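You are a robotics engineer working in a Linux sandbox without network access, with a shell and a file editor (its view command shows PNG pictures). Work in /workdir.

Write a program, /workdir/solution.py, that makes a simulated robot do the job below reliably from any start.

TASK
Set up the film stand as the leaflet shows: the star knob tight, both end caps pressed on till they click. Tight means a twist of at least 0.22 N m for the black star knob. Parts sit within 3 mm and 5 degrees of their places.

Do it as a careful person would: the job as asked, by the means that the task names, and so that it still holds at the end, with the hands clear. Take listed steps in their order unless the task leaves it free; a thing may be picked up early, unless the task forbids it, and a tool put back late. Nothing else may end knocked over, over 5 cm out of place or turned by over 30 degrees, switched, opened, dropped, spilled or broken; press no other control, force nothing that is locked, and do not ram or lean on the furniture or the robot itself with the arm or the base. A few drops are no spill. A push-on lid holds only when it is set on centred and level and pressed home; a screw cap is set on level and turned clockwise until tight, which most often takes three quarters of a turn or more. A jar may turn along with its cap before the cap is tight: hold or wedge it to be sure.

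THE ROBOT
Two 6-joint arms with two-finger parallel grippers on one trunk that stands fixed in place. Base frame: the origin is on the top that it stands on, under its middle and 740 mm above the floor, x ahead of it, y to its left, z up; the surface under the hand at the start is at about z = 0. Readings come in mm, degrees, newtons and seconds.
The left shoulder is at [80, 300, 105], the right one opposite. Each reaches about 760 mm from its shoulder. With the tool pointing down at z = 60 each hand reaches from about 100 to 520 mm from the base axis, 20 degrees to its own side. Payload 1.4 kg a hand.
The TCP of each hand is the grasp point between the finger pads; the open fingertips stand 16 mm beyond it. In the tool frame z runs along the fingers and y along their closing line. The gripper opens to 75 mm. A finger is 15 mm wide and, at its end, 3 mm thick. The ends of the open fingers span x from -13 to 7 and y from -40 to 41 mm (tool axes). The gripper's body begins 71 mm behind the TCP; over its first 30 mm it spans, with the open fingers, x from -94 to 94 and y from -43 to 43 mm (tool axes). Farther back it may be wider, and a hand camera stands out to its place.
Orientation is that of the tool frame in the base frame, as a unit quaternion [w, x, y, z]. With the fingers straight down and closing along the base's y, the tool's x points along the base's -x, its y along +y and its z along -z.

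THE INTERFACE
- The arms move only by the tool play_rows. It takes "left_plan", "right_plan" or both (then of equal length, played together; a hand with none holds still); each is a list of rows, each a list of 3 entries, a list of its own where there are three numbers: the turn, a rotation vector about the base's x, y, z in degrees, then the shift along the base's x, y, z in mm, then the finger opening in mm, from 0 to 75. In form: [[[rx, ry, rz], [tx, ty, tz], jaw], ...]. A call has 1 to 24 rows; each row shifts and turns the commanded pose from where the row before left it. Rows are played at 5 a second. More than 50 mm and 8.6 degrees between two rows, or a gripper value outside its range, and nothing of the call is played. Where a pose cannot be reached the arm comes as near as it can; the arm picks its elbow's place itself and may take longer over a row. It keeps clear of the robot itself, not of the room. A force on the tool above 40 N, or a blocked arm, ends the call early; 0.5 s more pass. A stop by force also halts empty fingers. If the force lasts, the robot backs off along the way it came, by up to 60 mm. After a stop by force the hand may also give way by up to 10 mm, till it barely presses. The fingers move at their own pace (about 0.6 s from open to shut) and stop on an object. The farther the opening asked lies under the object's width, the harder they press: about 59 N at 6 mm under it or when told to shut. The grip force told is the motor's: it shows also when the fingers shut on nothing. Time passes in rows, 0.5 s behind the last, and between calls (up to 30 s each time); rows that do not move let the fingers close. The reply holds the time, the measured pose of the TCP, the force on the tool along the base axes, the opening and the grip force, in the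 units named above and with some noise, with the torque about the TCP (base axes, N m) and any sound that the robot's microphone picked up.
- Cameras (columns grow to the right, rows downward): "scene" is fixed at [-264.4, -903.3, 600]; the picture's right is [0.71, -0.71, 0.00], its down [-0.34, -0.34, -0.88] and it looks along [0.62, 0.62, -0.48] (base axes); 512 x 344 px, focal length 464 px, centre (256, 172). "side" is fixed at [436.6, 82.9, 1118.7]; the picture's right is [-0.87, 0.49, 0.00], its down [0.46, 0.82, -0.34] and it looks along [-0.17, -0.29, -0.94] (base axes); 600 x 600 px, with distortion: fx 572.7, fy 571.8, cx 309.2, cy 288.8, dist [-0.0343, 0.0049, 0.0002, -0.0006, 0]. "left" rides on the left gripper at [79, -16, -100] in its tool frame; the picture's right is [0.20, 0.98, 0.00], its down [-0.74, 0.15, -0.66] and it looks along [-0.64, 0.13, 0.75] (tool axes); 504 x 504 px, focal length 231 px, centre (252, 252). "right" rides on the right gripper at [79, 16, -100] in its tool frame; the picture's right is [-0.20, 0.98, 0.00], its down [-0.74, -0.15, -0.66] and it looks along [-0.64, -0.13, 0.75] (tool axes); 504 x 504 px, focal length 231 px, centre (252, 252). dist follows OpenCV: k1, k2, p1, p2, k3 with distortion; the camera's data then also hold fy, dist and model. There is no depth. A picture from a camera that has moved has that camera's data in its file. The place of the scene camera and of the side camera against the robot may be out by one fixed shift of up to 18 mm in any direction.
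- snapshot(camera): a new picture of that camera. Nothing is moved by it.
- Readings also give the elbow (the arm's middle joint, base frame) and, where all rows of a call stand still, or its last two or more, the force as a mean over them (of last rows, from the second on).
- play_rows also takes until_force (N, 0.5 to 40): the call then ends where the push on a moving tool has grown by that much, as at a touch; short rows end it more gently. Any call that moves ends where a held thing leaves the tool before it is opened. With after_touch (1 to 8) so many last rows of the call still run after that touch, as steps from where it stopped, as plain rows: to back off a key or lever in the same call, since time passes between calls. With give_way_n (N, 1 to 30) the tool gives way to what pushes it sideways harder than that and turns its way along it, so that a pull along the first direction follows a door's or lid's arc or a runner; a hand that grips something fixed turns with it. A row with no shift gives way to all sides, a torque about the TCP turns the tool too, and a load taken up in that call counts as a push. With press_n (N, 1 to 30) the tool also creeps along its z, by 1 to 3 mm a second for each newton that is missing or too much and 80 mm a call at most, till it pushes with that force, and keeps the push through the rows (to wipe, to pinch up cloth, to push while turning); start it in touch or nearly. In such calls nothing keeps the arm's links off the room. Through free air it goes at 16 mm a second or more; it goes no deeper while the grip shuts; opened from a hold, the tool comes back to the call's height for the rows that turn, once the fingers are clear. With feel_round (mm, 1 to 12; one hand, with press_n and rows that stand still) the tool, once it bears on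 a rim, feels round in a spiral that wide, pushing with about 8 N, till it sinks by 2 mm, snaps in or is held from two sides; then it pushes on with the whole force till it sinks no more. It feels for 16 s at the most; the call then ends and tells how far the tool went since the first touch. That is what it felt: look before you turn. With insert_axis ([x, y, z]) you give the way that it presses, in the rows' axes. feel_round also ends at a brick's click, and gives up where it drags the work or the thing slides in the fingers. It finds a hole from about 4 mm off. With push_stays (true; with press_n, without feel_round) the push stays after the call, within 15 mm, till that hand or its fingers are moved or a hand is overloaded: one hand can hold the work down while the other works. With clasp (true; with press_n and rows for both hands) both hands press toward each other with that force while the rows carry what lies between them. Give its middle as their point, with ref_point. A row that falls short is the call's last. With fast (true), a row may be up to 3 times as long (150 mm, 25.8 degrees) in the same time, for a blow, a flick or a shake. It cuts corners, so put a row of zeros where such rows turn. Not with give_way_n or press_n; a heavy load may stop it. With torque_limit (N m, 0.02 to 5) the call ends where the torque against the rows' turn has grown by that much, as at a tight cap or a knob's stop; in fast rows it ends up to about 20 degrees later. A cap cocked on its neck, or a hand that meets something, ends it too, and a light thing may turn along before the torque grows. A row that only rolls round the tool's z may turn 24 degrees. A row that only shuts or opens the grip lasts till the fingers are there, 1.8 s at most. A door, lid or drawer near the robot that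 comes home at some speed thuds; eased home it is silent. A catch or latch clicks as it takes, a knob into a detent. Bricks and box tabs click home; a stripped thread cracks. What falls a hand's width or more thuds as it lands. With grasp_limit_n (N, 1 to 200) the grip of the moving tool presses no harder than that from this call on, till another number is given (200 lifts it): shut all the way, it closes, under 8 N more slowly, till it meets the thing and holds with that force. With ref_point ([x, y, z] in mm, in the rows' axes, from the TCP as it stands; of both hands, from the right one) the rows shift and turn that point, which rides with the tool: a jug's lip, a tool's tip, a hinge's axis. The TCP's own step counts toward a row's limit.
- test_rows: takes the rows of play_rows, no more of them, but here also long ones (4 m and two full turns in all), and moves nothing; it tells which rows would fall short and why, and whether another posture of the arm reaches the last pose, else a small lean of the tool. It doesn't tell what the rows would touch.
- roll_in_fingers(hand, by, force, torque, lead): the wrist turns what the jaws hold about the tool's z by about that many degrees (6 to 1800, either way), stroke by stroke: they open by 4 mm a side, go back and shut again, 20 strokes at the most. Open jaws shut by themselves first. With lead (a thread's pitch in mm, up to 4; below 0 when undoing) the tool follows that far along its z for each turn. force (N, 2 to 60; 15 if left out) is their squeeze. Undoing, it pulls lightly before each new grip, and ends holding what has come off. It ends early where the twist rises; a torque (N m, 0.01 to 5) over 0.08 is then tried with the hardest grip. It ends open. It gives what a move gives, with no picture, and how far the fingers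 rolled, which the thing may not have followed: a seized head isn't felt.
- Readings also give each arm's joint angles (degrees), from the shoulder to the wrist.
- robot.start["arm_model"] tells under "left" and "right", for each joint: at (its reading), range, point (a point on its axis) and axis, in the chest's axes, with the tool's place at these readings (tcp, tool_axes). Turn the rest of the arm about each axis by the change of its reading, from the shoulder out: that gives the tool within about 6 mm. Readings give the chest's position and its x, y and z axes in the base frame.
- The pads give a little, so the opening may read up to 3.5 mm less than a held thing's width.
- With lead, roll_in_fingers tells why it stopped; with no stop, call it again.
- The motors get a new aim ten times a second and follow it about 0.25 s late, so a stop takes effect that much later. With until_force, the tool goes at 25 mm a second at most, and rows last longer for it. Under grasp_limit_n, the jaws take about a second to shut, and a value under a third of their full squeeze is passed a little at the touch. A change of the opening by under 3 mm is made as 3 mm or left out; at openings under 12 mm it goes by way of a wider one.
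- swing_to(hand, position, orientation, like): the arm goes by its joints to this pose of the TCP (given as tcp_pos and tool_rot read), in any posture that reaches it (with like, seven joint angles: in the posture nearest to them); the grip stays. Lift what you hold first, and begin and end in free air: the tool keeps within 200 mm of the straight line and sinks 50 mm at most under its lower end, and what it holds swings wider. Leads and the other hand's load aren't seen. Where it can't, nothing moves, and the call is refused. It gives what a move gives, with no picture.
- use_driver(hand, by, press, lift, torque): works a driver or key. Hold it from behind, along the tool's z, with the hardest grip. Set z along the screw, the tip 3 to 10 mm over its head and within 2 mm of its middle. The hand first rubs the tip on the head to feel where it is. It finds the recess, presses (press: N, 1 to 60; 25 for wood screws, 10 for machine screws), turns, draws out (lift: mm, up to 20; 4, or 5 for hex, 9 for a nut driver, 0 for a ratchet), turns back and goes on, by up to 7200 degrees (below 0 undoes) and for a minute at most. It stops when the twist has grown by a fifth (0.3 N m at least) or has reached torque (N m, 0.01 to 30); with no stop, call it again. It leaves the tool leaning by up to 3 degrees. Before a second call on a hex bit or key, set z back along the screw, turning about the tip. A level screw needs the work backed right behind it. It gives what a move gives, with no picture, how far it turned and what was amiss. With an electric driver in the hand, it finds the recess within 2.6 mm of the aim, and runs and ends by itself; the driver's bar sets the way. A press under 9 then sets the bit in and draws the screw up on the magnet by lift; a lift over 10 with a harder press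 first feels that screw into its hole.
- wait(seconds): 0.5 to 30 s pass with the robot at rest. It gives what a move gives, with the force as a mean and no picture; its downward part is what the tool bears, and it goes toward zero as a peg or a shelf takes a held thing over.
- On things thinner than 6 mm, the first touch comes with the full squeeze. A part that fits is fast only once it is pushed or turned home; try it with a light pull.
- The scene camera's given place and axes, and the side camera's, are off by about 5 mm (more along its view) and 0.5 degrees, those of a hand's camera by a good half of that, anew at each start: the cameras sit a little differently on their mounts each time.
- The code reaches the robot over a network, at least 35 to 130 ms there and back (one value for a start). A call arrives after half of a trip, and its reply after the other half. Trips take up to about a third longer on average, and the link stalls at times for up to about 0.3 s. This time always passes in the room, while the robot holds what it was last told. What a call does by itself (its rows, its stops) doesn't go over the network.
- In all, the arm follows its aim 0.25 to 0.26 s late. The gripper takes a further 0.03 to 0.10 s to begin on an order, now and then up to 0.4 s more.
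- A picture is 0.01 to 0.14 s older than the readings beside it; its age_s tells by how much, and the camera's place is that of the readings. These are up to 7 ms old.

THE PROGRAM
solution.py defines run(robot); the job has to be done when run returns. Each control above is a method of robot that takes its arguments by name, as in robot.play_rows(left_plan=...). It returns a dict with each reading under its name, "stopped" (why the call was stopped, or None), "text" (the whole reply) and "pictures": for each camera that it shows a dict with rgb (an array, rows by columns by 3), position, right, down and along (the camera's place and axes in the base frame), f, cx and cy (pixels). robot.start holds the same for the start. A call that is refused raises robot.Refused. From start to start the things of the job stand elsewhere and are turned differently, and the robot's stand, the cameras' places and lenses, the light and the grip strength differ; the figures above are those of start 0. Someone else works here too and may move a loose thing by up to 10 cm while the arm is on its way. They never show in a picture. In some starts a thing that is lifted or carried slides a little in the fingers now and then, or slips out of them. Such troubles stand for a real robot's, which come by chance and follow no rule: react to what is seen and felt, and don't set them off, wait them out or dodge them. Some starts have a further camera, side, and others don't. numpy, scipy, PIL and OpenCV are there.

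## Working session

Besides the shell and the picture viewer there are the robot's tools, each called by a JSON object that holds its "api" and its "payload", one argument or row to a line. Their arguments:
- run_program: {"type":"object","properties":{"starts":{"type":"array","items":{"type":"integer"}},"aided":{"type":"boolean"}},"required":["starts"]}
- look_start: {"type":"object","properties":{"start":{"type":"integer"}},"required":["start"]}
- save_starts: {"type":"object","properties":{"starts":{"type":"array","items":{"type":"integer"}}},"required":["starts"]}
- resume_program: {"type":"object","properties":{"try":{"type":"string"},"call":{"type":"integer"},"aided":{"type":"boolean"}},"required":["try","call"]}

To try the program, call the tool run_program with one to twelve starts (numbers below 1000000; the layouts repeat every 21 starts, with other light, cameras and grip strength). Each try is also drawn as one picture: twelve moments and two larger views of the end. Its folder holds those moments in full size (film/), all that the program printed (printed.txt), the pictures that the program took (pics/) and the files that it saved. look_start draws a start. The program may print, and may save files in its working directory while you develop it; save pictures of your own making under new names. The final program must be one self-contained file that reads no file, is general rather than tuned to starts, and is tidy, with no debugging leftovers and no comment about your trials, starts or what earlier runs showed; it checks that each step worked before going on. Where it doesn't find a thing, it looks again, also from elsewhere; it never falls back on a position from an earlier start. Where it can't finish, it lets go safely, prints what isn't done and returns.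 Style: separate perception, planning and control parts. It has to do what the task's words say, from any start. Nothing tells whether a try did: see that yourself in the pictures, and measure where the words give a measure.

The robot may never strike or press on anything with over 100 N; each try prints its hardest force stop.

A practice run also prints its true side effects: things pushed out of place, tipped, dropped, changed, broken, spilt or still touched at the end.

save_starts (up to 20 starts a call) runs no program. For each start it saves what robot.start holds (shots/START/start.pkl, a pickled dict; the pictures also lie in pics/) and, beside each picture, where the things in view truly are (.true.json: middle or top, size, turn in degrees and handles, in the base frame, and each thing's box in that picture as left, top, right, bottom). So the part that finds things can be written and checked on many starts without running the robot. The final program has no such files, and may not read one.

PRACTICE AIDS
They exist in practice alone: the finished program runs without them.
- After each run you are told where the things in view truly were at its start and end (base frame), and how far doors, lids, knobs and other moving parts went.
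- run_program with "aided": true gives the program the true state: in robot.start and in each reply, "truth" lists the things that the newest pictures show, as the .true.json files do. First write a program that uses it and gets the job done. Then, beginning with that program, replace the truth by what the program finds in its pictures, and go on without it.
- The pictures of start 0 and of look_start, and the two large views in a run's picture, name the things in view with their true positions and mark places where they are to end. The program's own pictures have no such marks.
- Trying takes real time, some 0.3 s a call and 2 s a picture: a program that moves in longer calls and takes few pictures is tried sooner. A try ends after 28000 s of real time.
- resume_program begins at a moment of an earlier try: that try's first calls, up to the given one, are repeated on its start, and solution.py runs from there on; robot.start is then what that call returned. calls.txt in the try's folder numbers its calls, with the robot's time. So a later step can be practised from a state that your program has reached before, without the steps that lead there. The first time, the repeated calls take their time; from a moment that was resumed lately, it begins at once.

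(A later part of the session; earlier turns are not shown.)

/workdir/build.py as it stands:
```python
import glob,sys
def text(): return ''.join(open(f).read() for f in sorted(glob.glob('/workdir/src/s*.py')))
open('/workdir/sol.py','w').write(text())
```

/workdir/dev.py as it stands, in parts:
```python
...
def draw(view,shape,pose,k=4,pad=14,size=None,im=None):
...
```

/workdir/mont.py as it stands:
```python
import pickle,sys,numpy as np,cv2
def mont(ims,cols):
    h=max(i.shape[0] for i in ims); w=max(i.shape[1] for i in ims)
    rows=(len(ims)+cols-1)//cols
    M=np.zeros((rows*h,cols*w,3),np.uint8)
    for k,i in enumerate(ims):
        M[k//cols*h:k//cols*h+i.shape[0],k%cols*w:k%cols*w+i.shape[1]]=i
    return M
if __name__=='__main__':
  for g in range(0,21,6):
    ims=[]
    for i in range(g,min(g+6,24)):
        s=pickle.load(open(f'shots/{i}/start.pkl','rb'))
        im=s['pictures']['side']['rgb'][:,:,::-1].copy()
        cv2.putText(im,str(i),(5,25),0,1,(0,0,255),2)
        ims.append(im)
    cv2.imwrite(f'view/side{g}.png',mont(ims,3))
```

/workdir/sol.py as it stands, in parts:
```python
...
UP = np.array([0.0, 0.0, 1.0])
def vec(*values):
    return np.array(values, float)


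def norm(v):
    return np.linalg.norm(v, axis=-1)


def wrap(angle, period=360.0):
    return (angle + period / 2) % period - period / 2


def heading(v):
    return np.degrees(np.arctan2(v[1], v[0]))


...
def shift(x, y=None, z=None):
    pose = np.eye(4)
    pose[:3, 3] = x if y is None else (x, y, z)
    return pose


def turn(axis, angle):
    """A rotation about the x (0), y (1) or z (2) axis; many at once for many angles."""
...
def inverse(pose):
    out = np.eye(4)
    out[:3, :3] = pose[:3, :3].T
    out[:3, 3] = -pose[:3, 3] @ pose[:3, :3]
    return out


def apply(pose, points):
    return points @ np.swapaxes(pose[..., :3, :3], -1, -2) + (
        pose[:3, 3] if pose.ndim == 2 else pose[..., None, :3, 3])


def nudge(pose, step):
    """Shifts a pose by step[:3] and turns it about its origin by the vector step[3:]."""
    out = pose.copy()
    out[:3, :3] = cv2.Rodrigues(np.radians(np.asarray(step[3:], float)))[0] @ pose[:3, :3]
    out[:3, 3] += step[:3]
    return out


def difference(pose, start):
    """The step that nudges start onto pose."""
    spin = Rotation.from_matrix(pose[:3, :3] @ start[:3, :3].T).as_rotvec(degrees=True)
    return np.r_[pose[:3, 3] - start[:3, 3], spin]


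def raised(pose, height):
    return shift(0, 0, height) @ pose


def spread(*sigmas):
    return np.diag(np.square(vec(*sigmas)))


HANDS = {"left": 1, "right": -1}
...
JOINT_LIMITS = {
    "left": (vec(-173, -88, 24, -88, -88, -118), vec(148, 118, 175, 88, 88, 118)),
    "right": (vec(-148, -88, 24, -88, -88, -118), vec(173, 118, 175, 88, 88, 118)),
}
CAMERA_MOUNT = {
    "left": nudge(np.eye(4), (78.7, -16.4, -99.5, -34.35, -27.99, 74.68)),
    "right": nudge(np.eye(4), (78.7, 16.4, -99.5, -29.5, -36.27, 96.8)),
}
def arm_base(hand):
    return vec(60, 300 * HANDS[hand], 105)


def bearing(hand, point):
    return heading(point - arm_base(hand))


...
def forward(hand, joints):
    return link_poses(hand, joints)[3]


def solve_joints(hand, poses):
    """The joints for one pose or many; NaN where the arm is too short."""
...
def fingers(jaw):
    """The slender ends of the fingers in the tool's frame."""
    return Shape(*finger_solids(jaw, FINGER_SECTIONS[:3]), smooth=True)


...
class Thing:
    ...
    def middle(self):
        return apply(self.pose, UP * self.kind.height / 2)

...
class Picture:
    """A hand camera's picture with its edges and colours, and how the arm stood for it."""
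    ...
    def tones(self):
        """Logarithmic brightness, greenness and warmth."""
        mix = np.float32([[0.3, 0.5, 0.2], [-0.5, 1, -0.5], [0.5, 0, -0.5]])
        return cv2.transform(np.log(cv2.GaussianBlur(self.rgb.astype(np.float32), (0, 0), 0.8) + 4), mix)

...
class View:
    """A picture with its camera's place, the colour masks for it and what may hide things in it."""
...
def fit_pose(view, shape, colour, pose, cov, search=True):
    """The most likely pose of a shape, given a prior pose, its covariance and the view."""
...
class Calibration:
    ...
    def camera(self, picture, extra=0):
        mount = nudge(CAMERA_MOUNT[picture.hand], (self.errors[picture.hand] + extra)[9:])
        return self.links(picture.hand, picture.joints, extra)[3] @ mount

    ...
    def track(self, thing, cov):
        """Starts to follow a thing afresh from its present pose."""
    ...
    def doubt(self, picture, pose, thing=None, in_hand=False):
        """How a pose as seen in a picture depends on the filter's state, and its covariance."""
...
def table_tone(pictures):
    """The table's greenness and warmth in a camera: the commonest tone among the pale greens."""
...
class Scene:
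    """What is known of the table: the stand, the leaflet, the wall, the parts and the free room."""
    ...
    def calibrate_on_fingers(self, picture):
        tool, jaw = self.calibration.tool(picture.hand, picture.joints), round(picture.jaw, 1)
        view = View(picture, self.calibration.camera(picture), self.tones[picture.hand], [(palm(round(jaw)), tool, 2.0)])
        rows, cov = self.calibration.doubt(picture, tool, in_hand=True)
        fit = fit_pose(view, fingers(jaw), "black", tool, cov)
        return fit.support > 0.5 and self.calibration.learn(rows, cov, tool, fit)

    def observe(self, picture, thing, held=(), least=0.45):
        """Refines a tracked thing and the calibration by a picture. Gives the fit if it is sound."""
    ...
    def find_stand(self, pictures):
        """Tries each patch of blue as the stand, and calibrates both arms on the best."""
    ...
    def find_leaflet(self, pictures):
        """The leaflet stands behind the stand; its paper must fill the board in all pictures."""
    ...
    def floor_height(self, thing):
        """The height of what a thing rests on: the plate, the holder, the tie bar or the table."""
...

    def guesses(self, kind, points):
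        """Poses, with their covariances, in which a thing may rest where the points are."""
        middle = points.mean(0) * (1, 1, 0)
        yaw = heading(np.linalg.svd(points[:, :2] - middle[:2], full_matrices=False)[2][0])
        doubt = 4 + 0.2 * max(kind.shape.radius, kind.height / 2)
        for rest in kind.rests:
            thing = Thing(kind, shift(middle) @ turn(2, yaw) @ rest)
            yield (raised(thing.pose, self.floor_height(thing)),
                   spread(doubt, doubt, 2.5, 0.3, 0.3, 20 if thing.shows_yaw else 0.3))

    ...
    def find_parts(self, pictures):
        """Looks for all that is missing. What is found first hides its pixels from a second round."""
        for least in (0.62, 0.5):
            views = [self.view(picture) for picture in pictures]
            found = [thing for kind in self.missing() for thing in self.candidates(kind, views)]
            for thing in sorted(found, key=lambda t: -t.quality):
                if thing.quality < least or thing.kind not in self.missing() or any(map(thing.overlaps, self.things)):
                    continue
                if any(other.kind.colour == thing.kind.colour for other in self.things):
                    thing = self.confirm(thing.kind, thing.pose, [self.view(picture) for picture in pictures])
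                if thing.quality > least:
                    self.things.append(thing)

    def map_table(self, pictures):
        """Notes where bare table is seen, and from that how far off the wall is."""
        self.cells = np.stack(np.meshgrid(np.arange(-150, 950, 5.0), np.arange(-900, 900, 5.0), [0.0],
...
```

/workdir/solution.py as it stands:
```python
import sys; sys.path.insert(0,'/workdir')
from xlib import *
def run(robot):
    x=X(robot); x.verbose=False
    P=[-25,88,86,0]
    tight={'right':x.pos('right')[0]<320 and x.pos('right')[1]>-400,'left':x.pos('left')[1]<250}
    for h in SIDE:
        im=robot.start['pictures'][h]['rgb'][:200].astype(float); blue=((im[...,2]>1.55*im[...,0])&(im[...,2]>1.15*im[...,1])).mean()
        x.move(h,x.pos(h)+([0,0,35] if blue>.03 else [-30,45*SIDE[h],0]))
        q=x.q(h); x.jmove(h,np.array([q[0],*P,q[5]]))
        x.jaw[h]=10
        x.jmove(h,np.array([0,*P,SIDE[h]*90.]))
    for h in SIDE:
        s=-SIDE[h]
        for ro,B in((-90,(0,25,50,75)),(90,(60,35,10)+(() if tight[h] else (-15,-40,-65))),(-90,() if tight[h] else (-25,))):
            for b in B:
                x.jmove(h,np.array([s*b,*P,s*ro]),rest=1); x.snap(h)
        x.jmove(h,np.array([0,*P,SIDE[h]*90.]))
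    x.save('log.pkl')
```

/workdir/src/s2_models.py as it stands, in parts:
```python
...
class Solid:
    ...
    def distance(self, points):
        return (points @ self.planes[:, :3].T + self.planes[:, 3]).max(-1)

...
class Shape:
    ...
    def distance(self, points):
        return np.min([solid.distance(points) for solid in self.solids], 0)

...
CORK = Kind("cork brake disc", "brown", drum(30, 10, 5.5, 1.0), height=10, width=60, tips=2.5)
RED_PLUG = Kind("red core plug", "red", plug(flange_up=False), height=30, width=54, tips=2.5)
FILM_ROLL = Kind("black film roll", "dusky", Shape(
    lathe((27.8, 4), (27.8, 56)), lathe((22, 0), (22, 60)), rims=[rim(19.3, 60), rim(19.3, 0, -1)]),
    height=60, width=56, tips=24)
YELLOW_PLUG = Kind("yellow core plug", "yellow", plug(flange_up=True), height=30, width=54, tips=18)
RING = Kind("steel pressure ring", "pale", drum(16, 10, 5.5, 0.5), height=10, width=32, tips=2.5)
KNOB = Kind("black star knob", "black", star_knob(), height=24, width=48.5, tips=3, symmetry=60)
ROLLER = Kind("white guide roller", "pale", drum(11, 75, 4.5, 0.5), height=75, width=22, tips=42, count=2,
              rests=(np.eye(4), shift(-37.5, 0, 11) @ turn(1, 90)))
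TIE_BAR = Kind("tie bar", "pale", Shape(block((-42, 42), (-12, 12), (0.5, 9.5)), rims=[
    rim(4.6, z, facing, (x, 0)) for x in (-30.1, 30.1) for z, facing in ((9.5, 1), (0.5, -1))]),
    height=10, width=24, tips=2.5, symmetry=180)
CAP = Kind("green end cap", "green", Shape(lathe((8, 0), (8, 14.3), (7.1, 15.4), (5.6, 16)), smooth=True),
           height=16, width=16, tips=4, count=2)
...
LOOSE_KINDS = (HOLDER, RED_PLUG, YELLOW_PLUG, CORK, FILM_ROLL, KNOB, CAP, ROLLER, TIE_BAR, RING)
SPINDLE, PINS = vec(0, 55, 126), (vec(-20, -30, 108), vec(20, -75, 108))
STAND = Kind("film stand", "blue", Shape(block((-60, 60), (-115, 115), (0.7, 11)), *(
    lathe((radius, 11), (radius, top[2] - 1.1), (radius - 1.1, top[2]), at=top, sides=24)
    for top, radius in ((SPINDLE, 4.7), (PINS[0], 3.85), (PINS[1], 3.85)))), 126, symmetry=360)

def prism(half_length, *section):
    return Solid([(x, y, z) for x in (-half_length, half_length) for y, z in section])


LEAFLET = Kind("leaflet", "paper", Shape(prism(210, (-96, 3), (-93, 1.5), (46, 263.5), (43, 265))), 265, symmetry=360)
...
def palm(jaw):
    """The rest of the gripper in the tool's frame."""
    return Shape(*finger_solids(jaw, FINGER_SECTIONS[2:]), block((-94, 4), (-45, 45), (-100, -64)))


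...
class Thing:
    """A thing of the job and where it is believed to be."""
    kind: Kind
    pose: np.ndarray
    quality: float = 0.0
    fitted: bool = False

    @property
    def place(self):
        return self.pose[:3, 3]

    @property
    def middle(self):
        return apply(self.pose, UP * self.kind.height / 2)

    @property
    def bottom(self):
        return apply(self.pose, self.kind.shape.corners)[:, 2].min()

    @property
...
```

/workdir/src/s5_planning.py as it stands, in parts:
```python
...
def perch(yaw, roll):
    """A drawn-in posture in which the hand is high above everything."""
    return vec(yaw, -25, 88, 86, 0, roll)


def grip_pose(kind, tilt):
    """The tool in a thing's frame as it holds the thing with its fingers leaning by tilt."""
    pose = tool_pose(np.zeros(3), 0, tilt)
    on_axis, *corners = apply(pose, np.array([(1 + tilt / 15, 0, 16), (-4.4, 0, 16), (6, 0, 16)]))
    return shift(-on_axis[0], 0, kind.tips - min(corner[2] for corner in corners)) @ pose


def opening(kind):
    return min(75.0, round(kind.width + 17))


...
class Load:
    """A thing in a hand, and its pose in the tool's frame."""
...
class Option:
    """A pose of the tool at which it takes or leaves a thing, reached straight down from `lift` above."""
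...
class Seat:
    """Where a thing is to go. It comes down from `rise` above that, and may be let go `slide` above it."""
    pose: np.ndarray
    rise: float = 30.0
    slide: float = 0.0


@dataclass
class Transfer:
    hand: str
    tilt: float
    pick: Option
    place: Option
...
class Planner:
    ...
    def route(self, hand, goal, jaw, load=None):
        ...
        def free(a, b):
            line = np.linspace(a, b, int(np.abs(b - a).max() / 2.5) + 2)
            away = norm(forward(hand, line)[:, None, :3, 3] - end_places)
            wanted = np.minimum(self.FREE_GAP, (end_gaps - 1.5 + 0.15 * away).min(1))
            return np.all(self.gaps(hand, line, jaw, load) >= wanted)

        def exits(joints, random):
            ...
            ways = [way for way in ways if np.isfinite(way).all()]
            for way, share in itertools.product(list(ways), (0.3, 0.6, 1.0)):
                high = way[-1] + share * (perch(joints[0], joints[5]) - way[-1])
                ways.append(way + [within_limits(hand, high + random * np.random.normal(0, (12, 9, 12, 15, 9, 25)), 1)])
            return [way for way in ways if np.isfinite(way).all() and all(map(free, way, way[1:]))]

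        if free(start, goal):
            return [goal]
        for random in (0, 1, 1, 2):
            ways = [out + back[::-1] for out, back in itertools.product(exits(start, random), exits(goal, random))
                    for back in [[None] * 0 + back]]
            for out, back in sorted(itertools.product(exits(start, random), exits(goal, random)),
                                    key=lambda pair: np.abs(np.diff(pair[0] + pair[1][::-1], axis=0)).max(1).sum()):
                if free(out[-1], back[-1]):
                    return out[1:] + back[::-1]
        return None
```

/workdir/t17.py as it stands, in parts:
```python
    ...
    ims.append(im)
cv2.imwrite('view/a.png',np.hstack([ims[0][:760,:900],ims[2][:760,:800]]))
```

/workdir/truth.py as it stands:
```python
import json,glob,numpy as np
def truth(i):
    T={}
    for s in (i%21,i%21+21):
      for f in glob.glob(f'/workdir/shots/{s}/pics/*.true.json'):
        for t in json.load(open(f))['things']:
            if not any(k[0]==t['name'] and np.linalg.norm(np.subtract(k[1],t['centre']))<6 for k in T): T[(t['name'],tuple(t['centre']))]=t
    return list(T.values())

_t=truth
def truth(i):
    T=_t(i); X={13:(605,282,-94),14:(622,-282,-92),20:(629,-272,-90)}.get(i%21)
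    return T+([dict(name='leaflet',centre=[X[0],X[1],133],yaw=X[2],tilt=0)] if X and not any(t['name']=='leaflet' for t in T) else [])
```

```bash
cd /workdir && python - <<'E'
s=open('src/s5_planning.py').read()
a=s.index('        for random in (0, 1, 1, 2):')
s=s[:a]+'''        for random in (0, 1, 1, 2):
            pairs = itertools.product(exits(start, random), exits(goal, random))
            for out, back in sorted(pairs, key=lambda p: np.abs(np.diff(p[0] + p[1][::-1], axis=0)).max(1).sum())[:40]:
                if free(out[-1], back[-1]):
                    return out[1:] + back[::-1]
        return None

    def rate(self, hand, poses, heights, jaw, without):
        """The cost of working at each of the tool's poses, raised by each height; infinite where it can't be."""
        joints = self.calibration.joints(hand, np.array([raised(poses, height) for height in heights]))
        reached = np.isfinite(joints).all(-1) & np.isfinite(joints[-1]).all(-1)
        costs = np.full(reached.shape, np.inf)
        if reached.any():
            joints = joints[reached]
            gaps = self.gaps(hand, joints, jaw, without=without, close=True)
            low, high = JOINT_LIMITS[hand]
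            strain = np.maximum(0, 1 - np.minimum(joints - low, high - joints) / 10).sum(1)
            cost = 16 / np.clip(gaps, 1, 16) + strain + np.abs(joints[:, 4]) / 60 + np.abs(joints[:, 5]) / 200
            costs[reached] = np.where(gaps > self.LEAST_GAP, cost, np.inf)
        return costs

    def pick(self, hand, thing, tilt, without=()):
        """The best way to take a thing with this lean of the fingers, or None."""
        kind = thing.kind
        ends = [thing.pose] + [thing.pose @ shift(0, 0, kind.height) @ turn(0, 180)] * (not thing.upright)
        poses = np.concatenate([end @ turn(2, np.arange(0, 360, kind.symmetry or 15)) for end in ends])
        poses = poses @ grip_pose(kind, tilt)
        poses = poses[(np.abs(poses[:, 2, 1]) < 0.1) & (poses[:, 2, 2] < -0.4)]
        costs = self.rate(hand, poses, (0, 14, 30, self.PICK_LIFT), opening(kind), (thing, *without)).max(0)
        best = costs.argmin() if np.isfinite(costs).any() else None
        return None if best is None else Option(costs[best], poses[best], self.PICK_LIFT)

    def place(self, hand, thing, tilt, seat, without=()):
        """The best way to bring a held thing to its seat, or None."""
        kind = thing.kind
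        poses = seat.pose @ turn(2, np.arange(0, 360, 180 if kind is TIE_BAR else 15)) @ grip_pose(kind, tilt)
        drops = np.arange(0, seat.slide + 1, 5.0)
        heights = np.r_[drops, np.linspace(drops[-1], seat.rise + 6, 5)[1:]]
        costs = self.rate(hand, poses, heights, opening(kind), (thing, *without))
        costs[0] = np.max([np.roll(costs[0], step) for step in range(round(seat.twist / 15) + 1)], 0)
        costs = np.maximum.accumulate(costs[::-1])[::-1][:len(drops)] + drops[:, None] / 8
        if not np.isfinite(costs).any():
            return None
        drop, best = np.unravel_index(costs.argmin(), costs.shape)
        return Option(costs[drop, best], raised(poses[best], drops[drop]), seat.rise - drops[drop])

    def transfer(self, thing, seat, hands=HANDS, without=()):
        """The best way for one hand to take a thing to its seat, or None."""
        ways = []
        for hand, tilt in itertools.product(hands, self.TILTS if thing.upright else [self.STANDING_UP_TILT]):
            pick = self.pick(hand, thing, tilt, without)
            place = pick and self.place(hand, thing, tilt, seat, without)
            if place:
                ways.append(Transfer(pick.cost + place.cost + ((tilt - 18) / 25) ** 2, hand, tilt, pick, place))
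        return min(ways, key=lambda way: way.cost, default=None)

    def free_places(self, thing):
        """Bare places amid the things and the robot's feet, and the room round each."""
        scene = self.scene
        cells = scene.cells[::4, ::4][ndimage.binary_erosion(scene.bare, iterations=3)[::4, ::4]]
        obstacles = self.obstacles([thing])
        known = [apply(pose, solid.corners) for solid, pose in obstacles]
        known = np.vstack(known + [thing.place])
        planes = ConvexHull(known[known[:, 2] < 15, :2]).equations
        cells = cells[(cells[:, :2] @ planes[:, :2].T + planes[:, 2]).max(1) < -40]
        room = np.min([solid.distance(apply(inverse(pose), cells + 5 * UP)) for solid, pose in obstacles], 0)
        return cells, room - thing.kind.shape.radius

    def parking(self, thing, seat):
        """A transfer to a free place on the table from which the thing can go on to its seat; with that place."""
        cells, room = self.free_places(thing)
        giver, taker = (min(HANDS, key=lambda hand: norm(arm_base(hand) - point))
                        for point in (thing.place, seat.pose[:3, 3]))
        costs = 100 / np.clip(room, 1, 100) + sum(
            ((norm(cells - arm_base(hand) * (1, 1, 0)) - 370) / 110) ** 2 for hand in (giver, taker))
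        costs[(room < 20) | (norm(cells - thing.place) < 60)] = np.inf
        ways = []
        while np.isfinite(costs).any() and len(ways) < 3:
            cell = cells[costs.argmin()]
            costs[norm(cells - cell) < 50] = np.inf
            between = (bearing(giver, cell) + bearing(taker, cell)) / 2
            for yaw in (between, between + 90)[:1 + (thing.kind is TIE_BAR)]:
                stop = Seat(shift(cell) @ turn(2, yaw))
                first = self.transfer(thing, stop)
                second = first and self.transfer(Thing(thing.kind, stop.pose), seat, without=[thing])
                ways += [(first.cost + second.cost, first, stop)] if second else []
        return min(ways, key=lambda way: way[0])[1:] if ways else (None, None)
'''
s=s.replace('''    slide: float = 0.0


@dataclass
class Transfer:
    hand: str''','''    slide: float = 0.0
    twist: float = 0.0


@dataclass
class Transfer:
    cost: float
    hand: str''')
s=s.replace('''
    @property
    def cost(self):
        return self.pick.cost + self.place.cost
''','')
s=s.replace('''"""Where a thing is to go. It comes down from `rise` above that, and may be let go `slide` above it."""''','''"""Where a thing is to go: from `rise` above, let go at most `slide` above, with room to turn by `twist`."""''')
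open('src/s5_planning.py','w').write(s)
s=open('src/s2_models.py').read()
s=s.replace('''def prism(''','''# The leaflet's steps: what goes on which post, and at what height its foot ends up.
BETWEEN_PINS = (PINS[0] + PINS[1]) / 2
STEPS = ((CORK, SPINDLE, 12), (RED_PLUG, SPINDLE, 22), (FILM_ROLL, SPINDLE, 32), (YELLOW_PLUG, SPINDLE, 72),
         (RING, SPINDLE, 102), (KNOB, SPINDLE, 112), (ROLLER, PINS[0], 12), (ROLLER, PINS[1], 12),
         (TIE_BAR, BETWEEN_PINS, 87), (CAP, PINS[0], 97), (CAP, PINS[1], 97))


def prism(''')
open('src/s2_models.py','w').write(s)
E
cat t8.out; cat > t18.py <<'E'
from dev import *
KN={k.name:k for k in LOOSE_KINDS}
class A: pass
def load(i):
    e,st,lf,wall,bare,th=pickle.load(open(f'view/S{i}.pkl','rb')); S=Scene(); S.calibration.errors=e; S.stand=Thing(STAND,st); S.leaflet=Thing(LEAFLET,lf); S.wall=wall; S.bare=bare
    S.cells=np.stack(np.meshgrid(np.arange(-150, 950, 5.0), np.arange(-900, 900, 5.0), [0.0],indexing="ij"), -1)[:, :, 0]
    S.things=[Thing(KN[n],p) for n,p in th]
    for t in S.things: t.pose=raised(t.pose,S.floor_height(t)-t.bottom+t.kind.shape.corners[:,2].min()*t.upright)
    arms={}
    for h in HANDS: a=A(); a.hand=h; a.joints=perch(0,0); arms[h]=a
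    return S,Planner(S,arms)
def seat(S,k,post,z):
    return Seat(S.stand.pose@shift(*post[:2],z)@turn(2,heading(PINS[1]-PINS[0])),post[2]-z+6,{CORK:50,RED_PLUG:40,FILM_ROLL:10,YELLOW_PLUG:10,ROLLER:10}.get(k,0),120 if k is KNOB else 0)
if __name__=='__main__':
  for i in map(int,sys.argv[1:]):
    S,P=load(i); o=''; t0=time.time()
    for k,post,z in STEPS:
        se=seat(S,k,post,z); T=[t for t in S.things if t.kind is k and not t.fitted]
        if not T: o+=' none'; continue
        t=T[0]; w=P.transfer(t,se) if t.upright else None; nm=k.name.split()[-1][:4]
        if not w:
            w,stop=P.parking(t,se); o+=f' {nm}>'+(f'{w.hand[0]}{w.tilt}:{w.cost:.0f}' if w else 'FAIL'); nm=''
            if w: t.pose=stop.pose; w=P.transfer(t,se)
        if w: o+=f'{" "*bool(nm)}{nm or ">"}:{w.hand[0]}{w.tilt}:{w.cost:.0f}'+(f'd{se.rise-w.place.lift:.0f}' if se.rise>w.place.lift else '')
        t.pose=se.pose; t.fitted=True
    print(i,o,f'{time.time()-t0:.0f}s',flush=True)
E
python -W ignore t18.py 0 1
```

```text
0  disc:r46:7d15 plug:l46:5d5 roll:r24:2 plug:r16:2 ring:r32:3 knob:r16:3 roll:r16:3 roll:r16:3 bar:r16:3 cap:r16:3 cap:r16:2 13s
1  disc:l32:7d30 plug:l46:5d5 roll:l24:2 plug:l16:2 ring:l24:2 knob:l16:3 roll:l24:3 roll:l16:3 bar:l16:3 cap:l40:5 cap:l16:2 13s
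```

```bash
cd /workdir && cat > src/s6_control.py <<'E'


# ======================================================================================
# Control: moving one arm
# ======================================================================================

class Setback(Exception):
    """A step did not go as planned; it may be tried again after a fresh look."""


def pose_of(position, rotation):
    pose = shift(vec(*position))
    pose[:3, :3] = rotation.as_matrix()
    return pose


def camera_of(data):
    return pose_of(data["position"], Rotation.from_matrix(np.array([data["right"], data["down"], data["along"]]).T))


class Arm:
    """Moves one arm. All moves start from the readings, so that what the joints give is made up."""

    def __init__(self, robot, hand, calibration):
        self.robot, self.hand, self.calibration = robot, hand, calibration
        self.read(robot.start)
        self.jaw, self.load = self.width, None
        self.mount = inverse(self.reading) @ camera_of(robot.start["pictures"][hand])

    def read(self, reply):
        w, x, y, z = reply[f"{self.hand}_tool_rot"]
        self.reading = pose_of(reply[f"{self.hand}_tcp_pos"], Rotation.from_quat([x, y, z, w]))
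        self.joints = solve_joints(self.hand, self.reading)
        self.width = reply[f"{self.hand}_gripper_width"]
        self.force, self.moment = vec(*reply[f"{self.hand}_ft_force"]), vec(*reply[f"{self.hand}_moment"])
        self.reply = reply

    @property
    def tool(self):
        return self.calibration.tool(self.hand, self.joints)

    @property
    def clicked(self):
        return "click" in self.reply["text"].lower()

    def picture(self, reply=None):
        data = (reply or self.robot.snapshot(camera=self.hand))["pictures"][self.hand]
        return Picture(self.hand, data, solve_joints(self.hand, camera_of(data) @ inverse(self.mount)), self.width)

    def play(self, poses, rest=1, **options):
        """Plays one row for each pose, as the readings give it. Tells whether nothing stopped it."""
        steps = [difference(b, a) for a, b in zip([self.reading] + list(poses), poses)] + [np.zeros(6)] * rest
        rows = [[step[3:].tolist(), step[:3].tolist(), float(self.jaw)] for step in steps]
        for first in range(0, len(rows), 24):
            self.read(self.robot.play_rows(**{f"{self.hand}_plan": rows[first:first + 24]}, **options))
            if self.reply["stopped"]:
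                return False
        return True

    def follow(self, postures):
        """Goes through free air from posture to posture, more slowly with a load."""
        poses, stride = [], 28.0 if self.load else 42.0
        for a, b in zip([self.joints] + postures, postures):
            line = forward(self.hand, np.linspace(a, b, 60))
            steps = np.abs([difference(after, before) for before, after in zip(line, line[1:])])
            length = np.r_[0, np.cumsum(np.maximum(norm(steps[:, :3]) / stride, norm(steps[:, 3:]) / 8))]
            shares = np.interp(np.linspace(0, length[-1], int(length[-1]) + 2), length, np.linspace(0, 1, 60))
            poses += list(forward(self.hand, a + np.r_[shares[1:], 1][:, None] * (b - a)))
        if not self.play(poses, rest=0):
            raise Setback(f"the {self.hand} arm was stopped on its way: {self.reply['stopped']}")
        if norm(self.reading[:3, 3] - poses[-1][:3, 3]) > 15:
            raise Setback(f"the {self.hand} arm fell short")

    def as_read(self, pose):
        joints = self.calibration.joints(self.hand, pose, margin=-1.0)
        if np.isnan(joints).any():
            raise Setback(f"a pose is out of the {self.hand} arm's reach")
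        return forward(self.hand, joints)

    def glide(self, pose, stride=15.0, **options):
        """Moves the tool straight to a true pose. Tells whether nothing stopped it."""
        step = difference(self.as_read(pose), self.reading)
        count = int(max(norm(step[:3]) / stride, norm(step[3:]) / 6)) + 1
        return self.play([nudge(self.reading, step * k / count) for k in range(1, count + 1)], **options)

    def grip(self, jaw, **options):
        self.jaw = jaw
        self.play([], rest=2, **options)
E
cat > src/s7_task.py <<'E'


# ======================================================================================
# The task
# ======================================================================================

class Job:
    def __init__(self, robot):
        self.robot, self.scene = robot, Scene()
        self.calibration = self.scene.calibration
        self.arms = {hand: Arm(robot, hand, self.calibration) for hand in HANDS}
        self.planner = Planner(self.scene, self.arms)

    # ---------------------------------------------------------------- looking round

    def draw_in(self, arm, picture):
        """Takes a hand from its start up to its perch, clear of the stand's posts and the leaflet."""
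        red, green, blue = np.moveaxis(picture.rgb[:200].astype(float), -1, 0)
        if ((blue > 1.55 * red) & (blue > 1.15 * green)).mean() > 0.1:
            arm.glide(raised(arm.tool, np.clip(153 - arm.tool[2, 3], 0, 35)))
        else:
            arm.glide(shift(-50, 28 * HANDS[arm.hand], 0) @ arm.tool)
        arm.follow([perch(arm.joints[0], arm.joints[5])])
        arm.jaw = 10.0

    def sweep(self, arm, stops):
        """Pictures from the perch; each stop is a yaw toward the other arm and the side to look to."""
        pictures, inward = [], -HANDS[arm.hand]
        for yaw, side in stops:
            posture = perch(inward * yaw, inward * side * 90)
            route = self.planner.route(arm.hand, posture, arm.jaw) if self.scene.wall else [posture]
            if route and (not self.scene.wall or self.planner.gaps(arm.hand, posture[None], arm.jaw) > 20):
                arm.follow(route)
                pictures.append(arm.picture())
        return pictures

    def survey(self):
        first = {hand: arm.picture(self.robot.start) for hand, arm in self.arms.items()}
        for hand, arm in self.arms.items():
            self.draw_in(arm, first[hand])
            arm.follow([perch(0, HANDS[hand] * 90)])
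        pictures = []
        for hand, arm in self.arms.items():
            own = self.sweep(arm, ((0, -1), (25, -1), (50, -1), (75, -1), (60, 1), (35, 1), (10, 1)))
            self.scene.tones[hand] = table_tone(own)
            self.scene.calibrate_on_fingers(first[hand])
            pictures += own
        if not self.scene.find_stand(pictures):
            raise Setback("the stand was not found")
        self.scene.find_leaflet(pictures)
        self.scene.map_table(pictures)
        for arm in self.arms.values():
            pictures += self.sweep(arm, ((-15, 1), (-40, 1), (-65, 1), (-25, -1)))
            self.rest(arm)
        self.scene.map_table(pictures)
        self.scene.find_parts(pictures)

    # ---------------------------------------------------------------- moving

    def go(self, arm, posture):
        route = self.planner.route(arm.hand, posture, arm.jaw, arm.load)
        if not route:
            raise Setback(f"the {arm.hand} arm has no free way")
        arm.follow(route)

    def go_above(self, arm, option):
        self.go(arm, self.calibration.joints(arm.hand, raised(option.pose, option.lift), margin=0.0))

    def rest(self, arm):
        self.go(arm, perch(0, 0))

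    # ---------------------------------------------------------------- taking and leaving

    def take(self, arm, thing, option):
        kind = thing.kind
        hold = inverse(thing.pose) @ option.pose
        arm.jaw = opening(kind)
        self.go_above(arm, option)
        self.scene.settle(thing)
        self.calibration.track(thing, spread(6, 6, 0.3, 0.1, 0.1, 4 if thing.shows_yaw else 0.1))
        for height in (18, None):
            if not self.scene.observe(arm.picture(), thing):
                raise Setback(f"the {kind.name} is not where it was")
            if height:
                arm.glide(raised(thing.pose @ hold, height))
        arm.glide(thing.pose @ hold, stride=5, until_force=12)
        arm.grip(0.0)
        if abs(arm.width - kind.width) > 5:
            raise Setback(f"the fingers did not get the {kind.name}")
        pose = inverse(arm.tool) @ thing.pose
        arm.load = Load(thing, shift(0, -apply(pose, UP * kind.tips)[1], 0) @ pose)
        self.scene.things.remove(thing)
        arm.glide(raised(arm.tool, option.lift))

    def see_load(self, arm, picture):
        """Finds the held thing in the fingers. Gives its pose in the room."""
        load, view = arm.load, self.scene.view(picture)
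        tool = self.calibration.tool(arm.hand, picture.joints)
        axes = block_diag(tool[:3, :3], tool[:3, :3])
        cov = axes @ spread(1.5, 0.3, 1.5, 0.4, 1.5, 0.4) @ axes.T
        cov += self.calibration.doubt(picture, tool @ load.pose, in_hand=True)[1]
        fit = fit_pose(view, load.thing.kind.shape, load.thing.kind.colour, tool @ load.pose, cov)
        return fit

    def line_up(self, arm, seat):
        """Brings the held thing right over its post, by looking at both."""
        load = arm.load
        for _ in range(4):
            picture = arm.picture()
            stand = self.scene.observe(picture, self.scene.stand, held=[(load.thing.kind, load.pose)])
            fit = self.see_load(arm, picture)
            if not stand or fit.quality < 0.4:
                raise Setback("the stand or the part can't be seen")
            tool = self.calibration.tool(arm.hand, picture.joints)
            load.pose = inverse(tool) @ fit.pose
            goal = stand.pose @ seat.local
            period = 180 if load.thing.kind is TIE_BAR else 1e-6
            spin = heading((inverse(goal) @ fit.pose)[:, 0])
            goal = goal @ turn(2, spin - wrap(spin, period))
            error = difference(raised(goal, seat.rise), fit.pose)
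            if norm(error[:2]) < 0.4 and norm(error[3:]) < 1:
                break
            arm.glide(nudge(fit.pose, error) @ inverse(load.pose))
        return nudge(fit.pose, error * vec(1, 1, 1, 0, 0, 0)) @ inverse(load.pose)

    def put_on(self, arm, seat, option):
        self.go_above(arm, option)
        above = self.line_up(arm, seat)
        arm.glide(raised(above, -12), stride=2, until_force=8)
        arm.glide(raised(above, -option.lift), stride=5, until_force=8)

    def let_go(self, arm, pose, lift):
        thing = arm.load.thing
        arm.grip(opening(thing.kind))
        arm.load, thing.pose = None, pose
        self.scene.things.append(thing)
        arm.glide(raised(arm.tool, lift))

    def seat(self, kind, post, height):
        local = shift(*post[:2], height) @ turn(2, heading(PINS[1] - PINS[0]))
        slide = {CORK: 50, RED_PLUG: 40, FILM_ROLL: 10, YELLOW_PLUG: 10, ROLLER: 10}.get(kind, 0)
        seat = Seat(self.scene.stand.pose @ local, post[2] - height + 6, slide, 120 * (kind is KNOB))
        seat.local = local
        return seat

    def fit(self, kind, post, height):
        seat = self.seat(kind, post, height)
        thing = next(t for t in self.scene.things if t.kind is kind and not t.fitted)
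        way = self.planner.transfer(thing, seat) if thing.upright else None
        if not way:
            way, stop = self.planner.parking(thing, seat)
            arm = self.ready(way.hand)
            self.take(arm, thing, way.pick)
            self.go_above(arm, way.place)
            arm.glide(way.place.pose, stride=5, until_force=8)
            self.let_go(arm, stop.pose, way.place.lift)
            self.rest(arm)
            way = self.planner.transfer(thing, seat)
        arm = self.ready(way.hand)
        self.take(arm, thing, way.pick)
        self.put_on(arm, seat, way.place)
        self.special(arm, seat, way)
        self.let_go(arm, self.scene.stand.pose @ seat.local, way.place.lift)
        thing.fitted = True

    def special(self, arm, seat, way):
        pass

    def ready(self, hand):
        for arm in self.arms.values():
            if arm.hand != hand and np.abs(arm.joints - perch(0, 0)).max() > 3:
                self.rest(arm)
        return self.arms[hand]


def run(robot):
    job = Job(robot)
    job.survey()
    for step in STEPS:
        job.fit(*step)
E
python - <<'E'
s=open('/workdir/src/s4_scene.py').read()
s=s.replace('''    def guesses(self''','''    def settle(self, thing):
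        """Sets a thing's pose to the nearest in which it can rest."""
        rest = max(thing.kind.rests, key=lambda pose: pose[2, :3] @ thing.pose[2, :3] if thing.upright
                   else -abs(pose[2, 2] - thing.pose[2, 2]))
        yaw = heading(thing.pose[:, 0] if abs(rest[2, 2]) > 0.9 else thing.pose[:, 2])
        rested = Thing(thing.kind, turn(2, yaw) @ rest)
        thing.pose = shift(*(thing.middle - rested.middle)[:2], self.floor_height(thing)) @ rested.pose

    def guesses(self''')
s=s.replace('''max(thing.kind.rests, key=lambda pose: pose[2, :3] @ thing.pose[2, :3] if thing.upright
                   else -abs(pose[2, 2] - thing.pose[2, 2]))''','''min(thing.kind.rests, key=lambda pose: abs(pose[2, 2] - thing.pose[2, 2]))''')
s=s.replace('''                if thing.quality > least:
                    self.things.append(thing)''','''                if thing.quality > least:
                    self.things.append(thing)
            for thing in self.things:
                if not thing.fitted:
                    self.settle(thing)''')
open('/workdir/src/s4_scene.py','w').write(s)
E
cat > hooks.py <<'E'


# ---- development hooks
import pickle as _pk, time as _t, traceback as _tb
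np.set_printoptions(suppress=True, precision=2, linewidth=200)
_F = None; _PICS = []; _R = {}
def L(*a):
    print(f"[{_R.get('n',0)} {_R.get('t',0):.0f}s]", *a, file=_F, flush=True)
class _Robot:
    def __init__(s, r): s.r, s.start, s.Refused = r, r.start, r.Refused; _R['n'] = 0
    def __getattr__(s, n):
        def f(**k):
            r = getattr(s.r, n)(**k); _R['n'] += 1; _R['t'] = r.get('time_s', _R.get('t', 0))
            if 'truth' in r: _R['truth'] = r['truth']
            if n == 'play_rows':
                h = 'left' if 'left_plan' in k else 'right'; rows = k[h + '_plan']
                odd = [l for l in r['text'].split('\n') if not l.startswith(('time_s', 'left_', 'right_', 'chest', 'truth')) and 'joints allow' not in l]
                o = {a: b for a, b in k.items() if 'plan' not in a}
                if odd or o or _R.get('v'): L('  ', h[0], len(rows), np.sum([x[1] for x in rows], 0).round(1), o, r[h + '_tcp_pos'], 'F', r[h + '_ft_force'], 'M', r[h + '_moment'], 'w', r[h + '_gripper_width'], odd)
            return r
        return f
def _wrap(cls, name, after):
    old = getattr(cls, name)
    def f(self, *a, **k):
        r = old(self, *a, **k); after(self, r, *a, **k); return r
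    setattr(cls, name, f)
def _keep(tag, picture, view, thing_kind, pose, fit):
    _PICS.append(dict(n=_R['n'], tag=tag, hand=picture.hand, jpg=cv2.imencode('.png', picture.rgb)[1], f=picture.focal, c=picture.centre, joints=picture.joints, jaw=picture.jaw, camera=view, kind=thing_kind.name, pose=pose))
def _obs(S, r, p, t, **k):
    _keep('obs', p, S.calibration.camera(p), t.kind, r.pose if r else t.pose, r)
    if S.wall: L('obs', t.kind.name, r and (f'q{r.quality:.2f} sh{r.share:.2f}', r.pose[:3, 3].round(1).tolist()), t.place, S.calibration.errors[p.hand][:9].round(1))
_wrap(Scene, 'observe', _obs)
def _sl(J, r, arm, p):
    _keep('load', p, J.calibration.camera(p), arm.load.thing.kind, r.pose, r); T = inverse(J.calibration.tool(arm.hand, p.joints))
    L('load', f'q{r.quality:.2f} sh{r.share:.2f}', 'shift', difference(T @ r.pose, arm.load.pose), 'sd', np.sqrt(np.diag(r.cov)), 'at', apply(inverse(J.scene.stand.pose), r.pose[:3, 3]))
_wrap(Job, 'see_load', _sl)
_wrap(Planner, 'transfer', lambda P, r, t, s, *a, **k: L('transfer', t.kind.name, t.place, r and (r.hand, r.tilt, round(r.cost, 1), r.place.lift)))
_wrap(Arm, 'grip', lambda A, r, jaw, **k: L('grip', jaw, A.width, A.force))
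_wrap(Job, 'survey', lambda J, r: L('survey', [(t.kind.name[-6:], t.middle.round().tolist(), round(t.quality, 2)) for t in J.scene.things]))
_run = run
def run(robot):
    global _F
    _F = open('log.txt', 'w'); t = _t.time(); _PICS.clear()
    try: _run(_Robot(robot))
    except Exception: L(_tb.format_exc()); print(_tb.format_exc()[-300:])
    _pk.dump(_PICS, open('pics.pkl', 'wb')); L('real', _t.time() - t); _F.close()
E
cat > mk.sh <<'E'
cd /workdir; python build.py; cat sol.py $1 hooks.py > solution.py; python -c "import solution"
E
cat > x1.py <<'E'

def run(robot):
    job = Job(robot)
    job.survey()
    _R['v']=1
    for step in STEPS[:5]:
        job.fit(*step)
E
bash mk.sh x1.py; cat t8.out
```

```text
0  | err [ 3.  2. -1.] max 10 29s
1 roll:0.57,dz-5 yel:0.59,dz-3 | err [-0. -1. -1.] max 7 34s
2  | err [ 1. -1. -0.] max 5 24s
3 roll:0.60,dz-4 | err [ 1. -2. -1.] max 5 27s
4  | err [ 1. -0. -1.] max 3 27s
5  | err [ 1. -1. -1.] max 6 22s
6 roller:0.60,dz1 | err [ 1. -1. -1.] max 7 42s
7 roller:0.61,dz2 | err [1. 1. 0.] max 4 34s
8  | err [ 1. -1. -1.] max 6 22s
9 roll:0.59,dz-4 | err [-0.  1. -1.] max 6 42s
10  | err [ 1.  0. -0.] max 5 26s
11  | err [-0. -3. -0.] max 5 27s
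12  | err [ 1. -1. -1.] max 6 25s
13  | err [-0.  0. -0.] max 5 33s
14 MISS-bar[522.0, -667.0] | err [ 3.  1. -1.] max 6 25s
15  | err [-0. -3. -1.] max 7 22s
16  | err [ 1.  2. -1.] max 7 23s
17  | err [ 1.  1. -1.] max 5 29s
18  | err [ 3.  1. -1.] max 6 32s
19  | err [ 0. -1. -2.] max 4 22s
20  | err [1. 1. 0.] max 6 37s
```

{"api": "run_program", "payload": {
  "starts": [0]
}}

```text
start 0: the program ran to its end; ended at 135 s after 76 calls; force stops 0; side effects: none; picture: runs/012_start0/film.png
truly, at the start (base frame, mm): cork brake disc middle [344.0, 16.0, 5.0], turned -126.0 degrees; red core plug middle [520.0, 46.0, 15.0], turned 92.0 degrees; black film roll middle [454.0, -71.0, 30.0], turned 80.0 degrees; yellow core plug middle [146.0, -27.0, 15.0], turned 171.0 degrees; steel pressure ring middle [390.0, 150.0, 5.0], turned -4.0 degrees; white guide roller middle [481.0, -252.0, 38.0], turned 125.0 degrees; white guide roller middle [253.0, -227.0, 38.0], turned -173.0 degrees; tie bar middle [238.0, -198.0, 5.0], turned 162.0 degrees; black star knob middle [371.0, -678.0, 12.0], turned -105.0 degrees; green end cap middle [250.0, -327.0, 8.0], turned -105.0 degrees; green end cap middle [266.0, -587.0, 8.0], turned 151.0 degrees; roller holder middle [420.0, -485.0, 20.0], turned -90.0 degrees; leaflet middle [634.0, -231.0, 133.0], turned -97.0 degrees
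truly, at the end (base frame, mm): cork brake disc middle [370.0, -201.0, 17.0], turned -168.0 degrees; red core plug middle [520.0, 46.0, 15.0], turned 92.0 degrees; black film roll middle [454.0, -71.0, 30.0], turned 80.0 degrees; yellow core plug middle [146.0, -27.0, 15.0], turned 171.0 degrees; steel pressure ring middle [390.0, 150.0, 5.0], turned -4.0 degrees; white guide roller middle [481.0, -252.0, 38.0], turned 125.0 degrees; white guide roller middle [253.0, -227.0, 38.0], turned -173.0 degrees; tie bar middle [238.0, -198.0, 5.0], turned 162.0 degrees; black star knob middle [371.0, -678.0, 12.0], turned -105.0 degrees; green end cap middle [250.0, -327.0, 8.0], turned -105.0 degrees; green end cap middle [266.0, -587.0, 8.0], turned 151.0 degrees; leaflet middle [634.0, -231.0, 133.0], turned -97.0 degrees
.fit(*step)
    ~~~~~~~^^^^^^^
  File "solution.py", line 1460, in fit
    self.take(arm, thing, way.pick)
    ~~~~~~~~~^^^^^^^^^^^^^^^^^^^^^^
  File "solution.py", line 1383, in take
    raise Setback(f"the {kind.name} is not where it was")
<run_path>.Setback: the red core plug is not where it was
```

```bash
cd /workdir && cut -c1-260 runs/012_start0/log.txt | grep -v "^  *File\|^    [a-z~^]" | tail -42
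```

```text
[52 74s] survey [('nd cap', [252.0, -327.0, 8.0], np.float64(0.96)), ('e disc', [347.0, 18.0, 5.0], np.float64(0.96)), ('nd cap', [271.0, -590.0, 8.0], np.float64(0.86)), ('e ring', [391.0, 154.0, 5.0], np.float64(0.86)), ('ie bar', [240.0, -198.0, 5.0], np.fl
[52 74s] transfer cork brake disc [347.01  17.64   0.  ] ('right', 46, np.float64(6.6), np.float64(105.0))
[53 105s]    r 12 [  94.2  313.4 -211.7] {} [340.2, 11.7, 70.7] F [-1.2, -1.4, 0.1] M [-0.04, 0.02, 0.02] w 75.0 []
[54 105s] obs cork brake disc ('q0.70 sh1.00', [346.2, 19.7, 1.3]) [346.16  19.     0.43] [ 0.2  0.6 -1.   2.1  0.4 -1.5  0.5  1.4  1.3]
[55 106s]    r 4 [ -1.9   2.8 -30.3] {} [338.6, 15.5, 40.1] F [-0.4, -0.8, 2.5] M [0.01, 0.01, 0.02] w 75.0 []
[56 106s] obs cork brake disc ('q0.64 sh1.00', [344.8, 20.4, 1.1]) [345.49  19.48   0.49] [ 0.1  0.7 -1.   2.1  0.4 -1.5  0.6  1.2  1. ]
[57 108s]    r 5 [ -1.2  -0.5 -17. ] {'until_force': 12} [336.7, 15.3, 22.4] F [0.6, -0.3, 1.6] M [-0.03, 0.05, 0.05] w 75.0 []
[58 109s]    r 2 [0. 0. 0.] {} [337.0, 15.8, 22.8] F [-0.2, -0.2, 1.0] M [0.01, 0.02, 0.02] w 56.8 []
[58 109s] grip 0.0 56.8 [-0.2 -0.2  1. ]
[59 111s]    r 5 [ 0.1  0.1 49.5] {} [337.7, 16.0, 70.0] F [0.4, -0.4, -1.5] M [0.01, -0.03, 0.01] w 56.8 []
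[60 115s]    r 13 [  24.2 -214.7   82.2] {} [361.1, -199.5, 153.5] F [1.1, 2.2, 1.1] M [-0.03, 0.01, 0.02] w 56.8 []
[61 115s] obs film stand ('q0.73 sh0.57', [372.1, -254.5, 0.5]) [ 371.94 -254.51   -0.17] [ 0.3  0.6 -0.8  2.   0.3 -1.6  0.5  1.4  0.9]
[61 115s] load q0.58 sh0.91 shift [-0.87  0.19 -1.09 -0.29 -0.16  0.37] sd [0.76 0.22 0.15 0.1  0.13 0.44] at [ -2.26  53.78 134.48]
[62 116s]    r 2 [ 1.2  1.  -2. ] {} [362.3, -197.7, 151.5] F [1.2, 0.6, 1.3] M [0.0, 0.02, -0.01] w 56.8 []
[63 116s] obs film stand ('q0.69 sh0.56', [372.0, -253.1, 0.4]) [ 372.02 -253.91   -0.15] [ 0.1  0.6 -0.7  2.   0.5 -1.5  0.6  1.2  0.9]
[63 116s] load q0.60 sh0.89 shift [-0.25  0.14  0.33 -0.02 -0.1   0.03] sd [0.65 0.21 0.13 0.11 0.12 0.44] at [ -0.32  55.22 132.49]
[64 117s]    r 2 [-0.9  0.6  0.1] {} [361.1, -196.9, 150.9] F [0.6, 0.5, -1.4] M [0.04, -0.01, 0.02] w 56.8 []
[65 117s] obs film stand ('q0.72 sh0.56', [372.0, -253.5, 0.4]) [ 372.01 -253.78   -0.13] [ 0.1  0.5 -0.7  1.9  0.5 -1.4  0.6  1.2  0.8]
[65 117s] load q0.64 sh0.90 shift [ 0.    0.1   0.9   0.03 -1.18 -0.04] sd [0.66 0.2  0.14 0.12 0.16 0.44] at [ -0.72  55.8  131.12]
[66 119s]    r 2 [ 0.1 -0.6  1.7] {} [362.2, -197.5, 153.7] F [-2.3, -0.9, -2.2] M [-0.01, -0.05, 0.0] w 56.8 []
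[67 119s] obs film stand ('q0.76 sh0.57', [372.0, -254.7, 0.2]) [ 371.93 -253.97   -0.12] [ 0.1  0.5 -0.7  1.9  0.5 -1.5  0.6  1.3  0.8]
[67 119s] load q0.61 sh0.90 shift [-0.4  -0.03  0.65 -0.07 -0.16  0.06] sd [0.6  0.21 0.14 0.13 0.17 0.44] at [  0.51  55.1  133.7 ]
[68 120s]    r 2 [-1.4 -1.1 -1. ] {} [361.3, -199.1, 152.9] F [1.7, 0.8, 0.6] M [-0.02, -0.04, -0.03] w 56.8 []
[69 122s]    r 8 [ -0.7   0.5 -12.3] {'until_force': 8} [360.2, -198.2, 139.7] F [0.9, 2.3, 2.3] M [0.01, 0.02, -0.04] w 56.8 []
[70 127s]    r 20 [  0.1  -0.5 -91.8] {'until_force': 8} [359.4, -197.5, 50.3] F [0.3, -0.8, 1.0] M [-0.01, 0.0, -0.02] w 56.8 []
[71 128s]    r 2 [0. 0. 0.] {} [359.3, -197.9, 50.1] F [0.6, -0.4, 1.8] M [-0.01, 0.03, 0.0] w 74.8 []
[71 128s] grip 75.0 74.8 [ 0.6 -0.4  1.8]
[72 130s]    r 8 [  0.3   0.1 104.7] {} [359.3, -198.1, 152.9] F [0.7, 0.4, -1.3] M [0.02, -0.04, 0.0] w 74.8 []
[72 130s] transfer red core plug [523.13  48.05   0.  ] ('right', 46, np.float64(5.3), np.float64(105.0))
[73 133s]    r 9 [156.  242.9 -79.1] {} [515.2, 44.0, 76.4] F [-5.0, -3.7, -0.3] M [0.03, -0.03, -0.03] w 70.8 []
[74 133s] obs red core plug ('q0.49 sh1.00', [520.5, 48.4, 0.1]) [520.51  48.29  -0.02] [ 0.1  0.5 -0.6  2.   0.5 -1.5  0.7  1.2  0.8]
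[75 135s]    r 4 [ -2.8   1.1 -34.5] {} [512.3, 44.2, 42.4] F [2.5, 1.0, 1.4] M [-0.03, 0.03, -0.05] w 70.8 []
[76 135s] obs red core plug None [520.51  48.29  -0.02] [ 0.1  0.5 -0.6  2.   0.5 -1.5  0.7  1.2  0.8]
[76 135s] Traceback (most recent call last):
         ~~~~^^^^^^^^^^^^^^^
<run_path>.Setback: the red core plug is not where it was

[76 135s] real 90.10975480079651
```

View /workdir/runs/012_start0/film.png

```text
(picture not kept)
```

```bash
cd /workdir && cat > pv.py <<'E'
from dev import *
KN={k.name:k for k in LOOSE_KINDS+(STAND,)}
def pic(d):
    p=Picture(d['hand'],dict(rgb=cv2.imdecode(d['jpg'],1),f=d['f'],cx=d['c'][0]+.5,cy=d['c'][1]+.5),d['joints'],d['jaw']); return p
def view(d,held=False):
    p=pic(d); tool=d['camera']@inverse(CAMERA_MOUNT[d['hand']])
    return View(p,d['camera'],vec(.155,.02),[(fingers(round(d['jaw'])),tool,1.5),(palm(round(d['jaw'])),tool,2)])
def pics(run): return pickle.load(open(glob.glob(f'/workdir/runs/{run}*/pics.pkl')[0],'rb'))
if __name__=='__main__':
    ims=[]; size=int(sys.argv[2])
    for d in pics(sys.argv[1]):
        if f"{d['n']}" in sys.argv[3:] or f"{d['n']}{d['tag'][0]}" in sys.argv[3:]:
            v=view(d); v.picture.rgb=(255*(v.picture.rgb/255.)**.75).astype(np.uint8)
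            im=draw(v,KN[d['kind']].shape,d['pose'],size=size); cv2.putText(im,f"{d['n']}",(2,12),0,.45,(0,0,255),1); ims.append(im)
    cv2.imwrite('view/a.png',mont(ims,max(1,1500//size)))
E
python -W ignore pv.py 012 500 54 56 61 74 76; python -c "
from truth import truth
for t in truth(0): print(t['name'],t.get('size'))"
```

```text
cork brake disc [60.0, 60.0, 10.0]
red core plug [54.0, 54.0, 30.0]
black film roll [56.0, 56.0, 60.0]
yellow core plug [54.0, 54.0, 30.0]
steel pressure ring [32.0, 32.0, 10.0]
white guide roller [22.0, 22.0, 75.0]
white guide roller [22.0, 22.0, 75.0]
tie bar [84.0, 24.0, 10.0]
black star knob [48.0, 42.0, 24.0]
green end cap [16.0, 16.0, 16.0]
green end cap [16.0, 16.0, 16.0]
roller holder [120.0, 60.0, 40.0]
leaflet [420.0, 193.0, 265.0]
```

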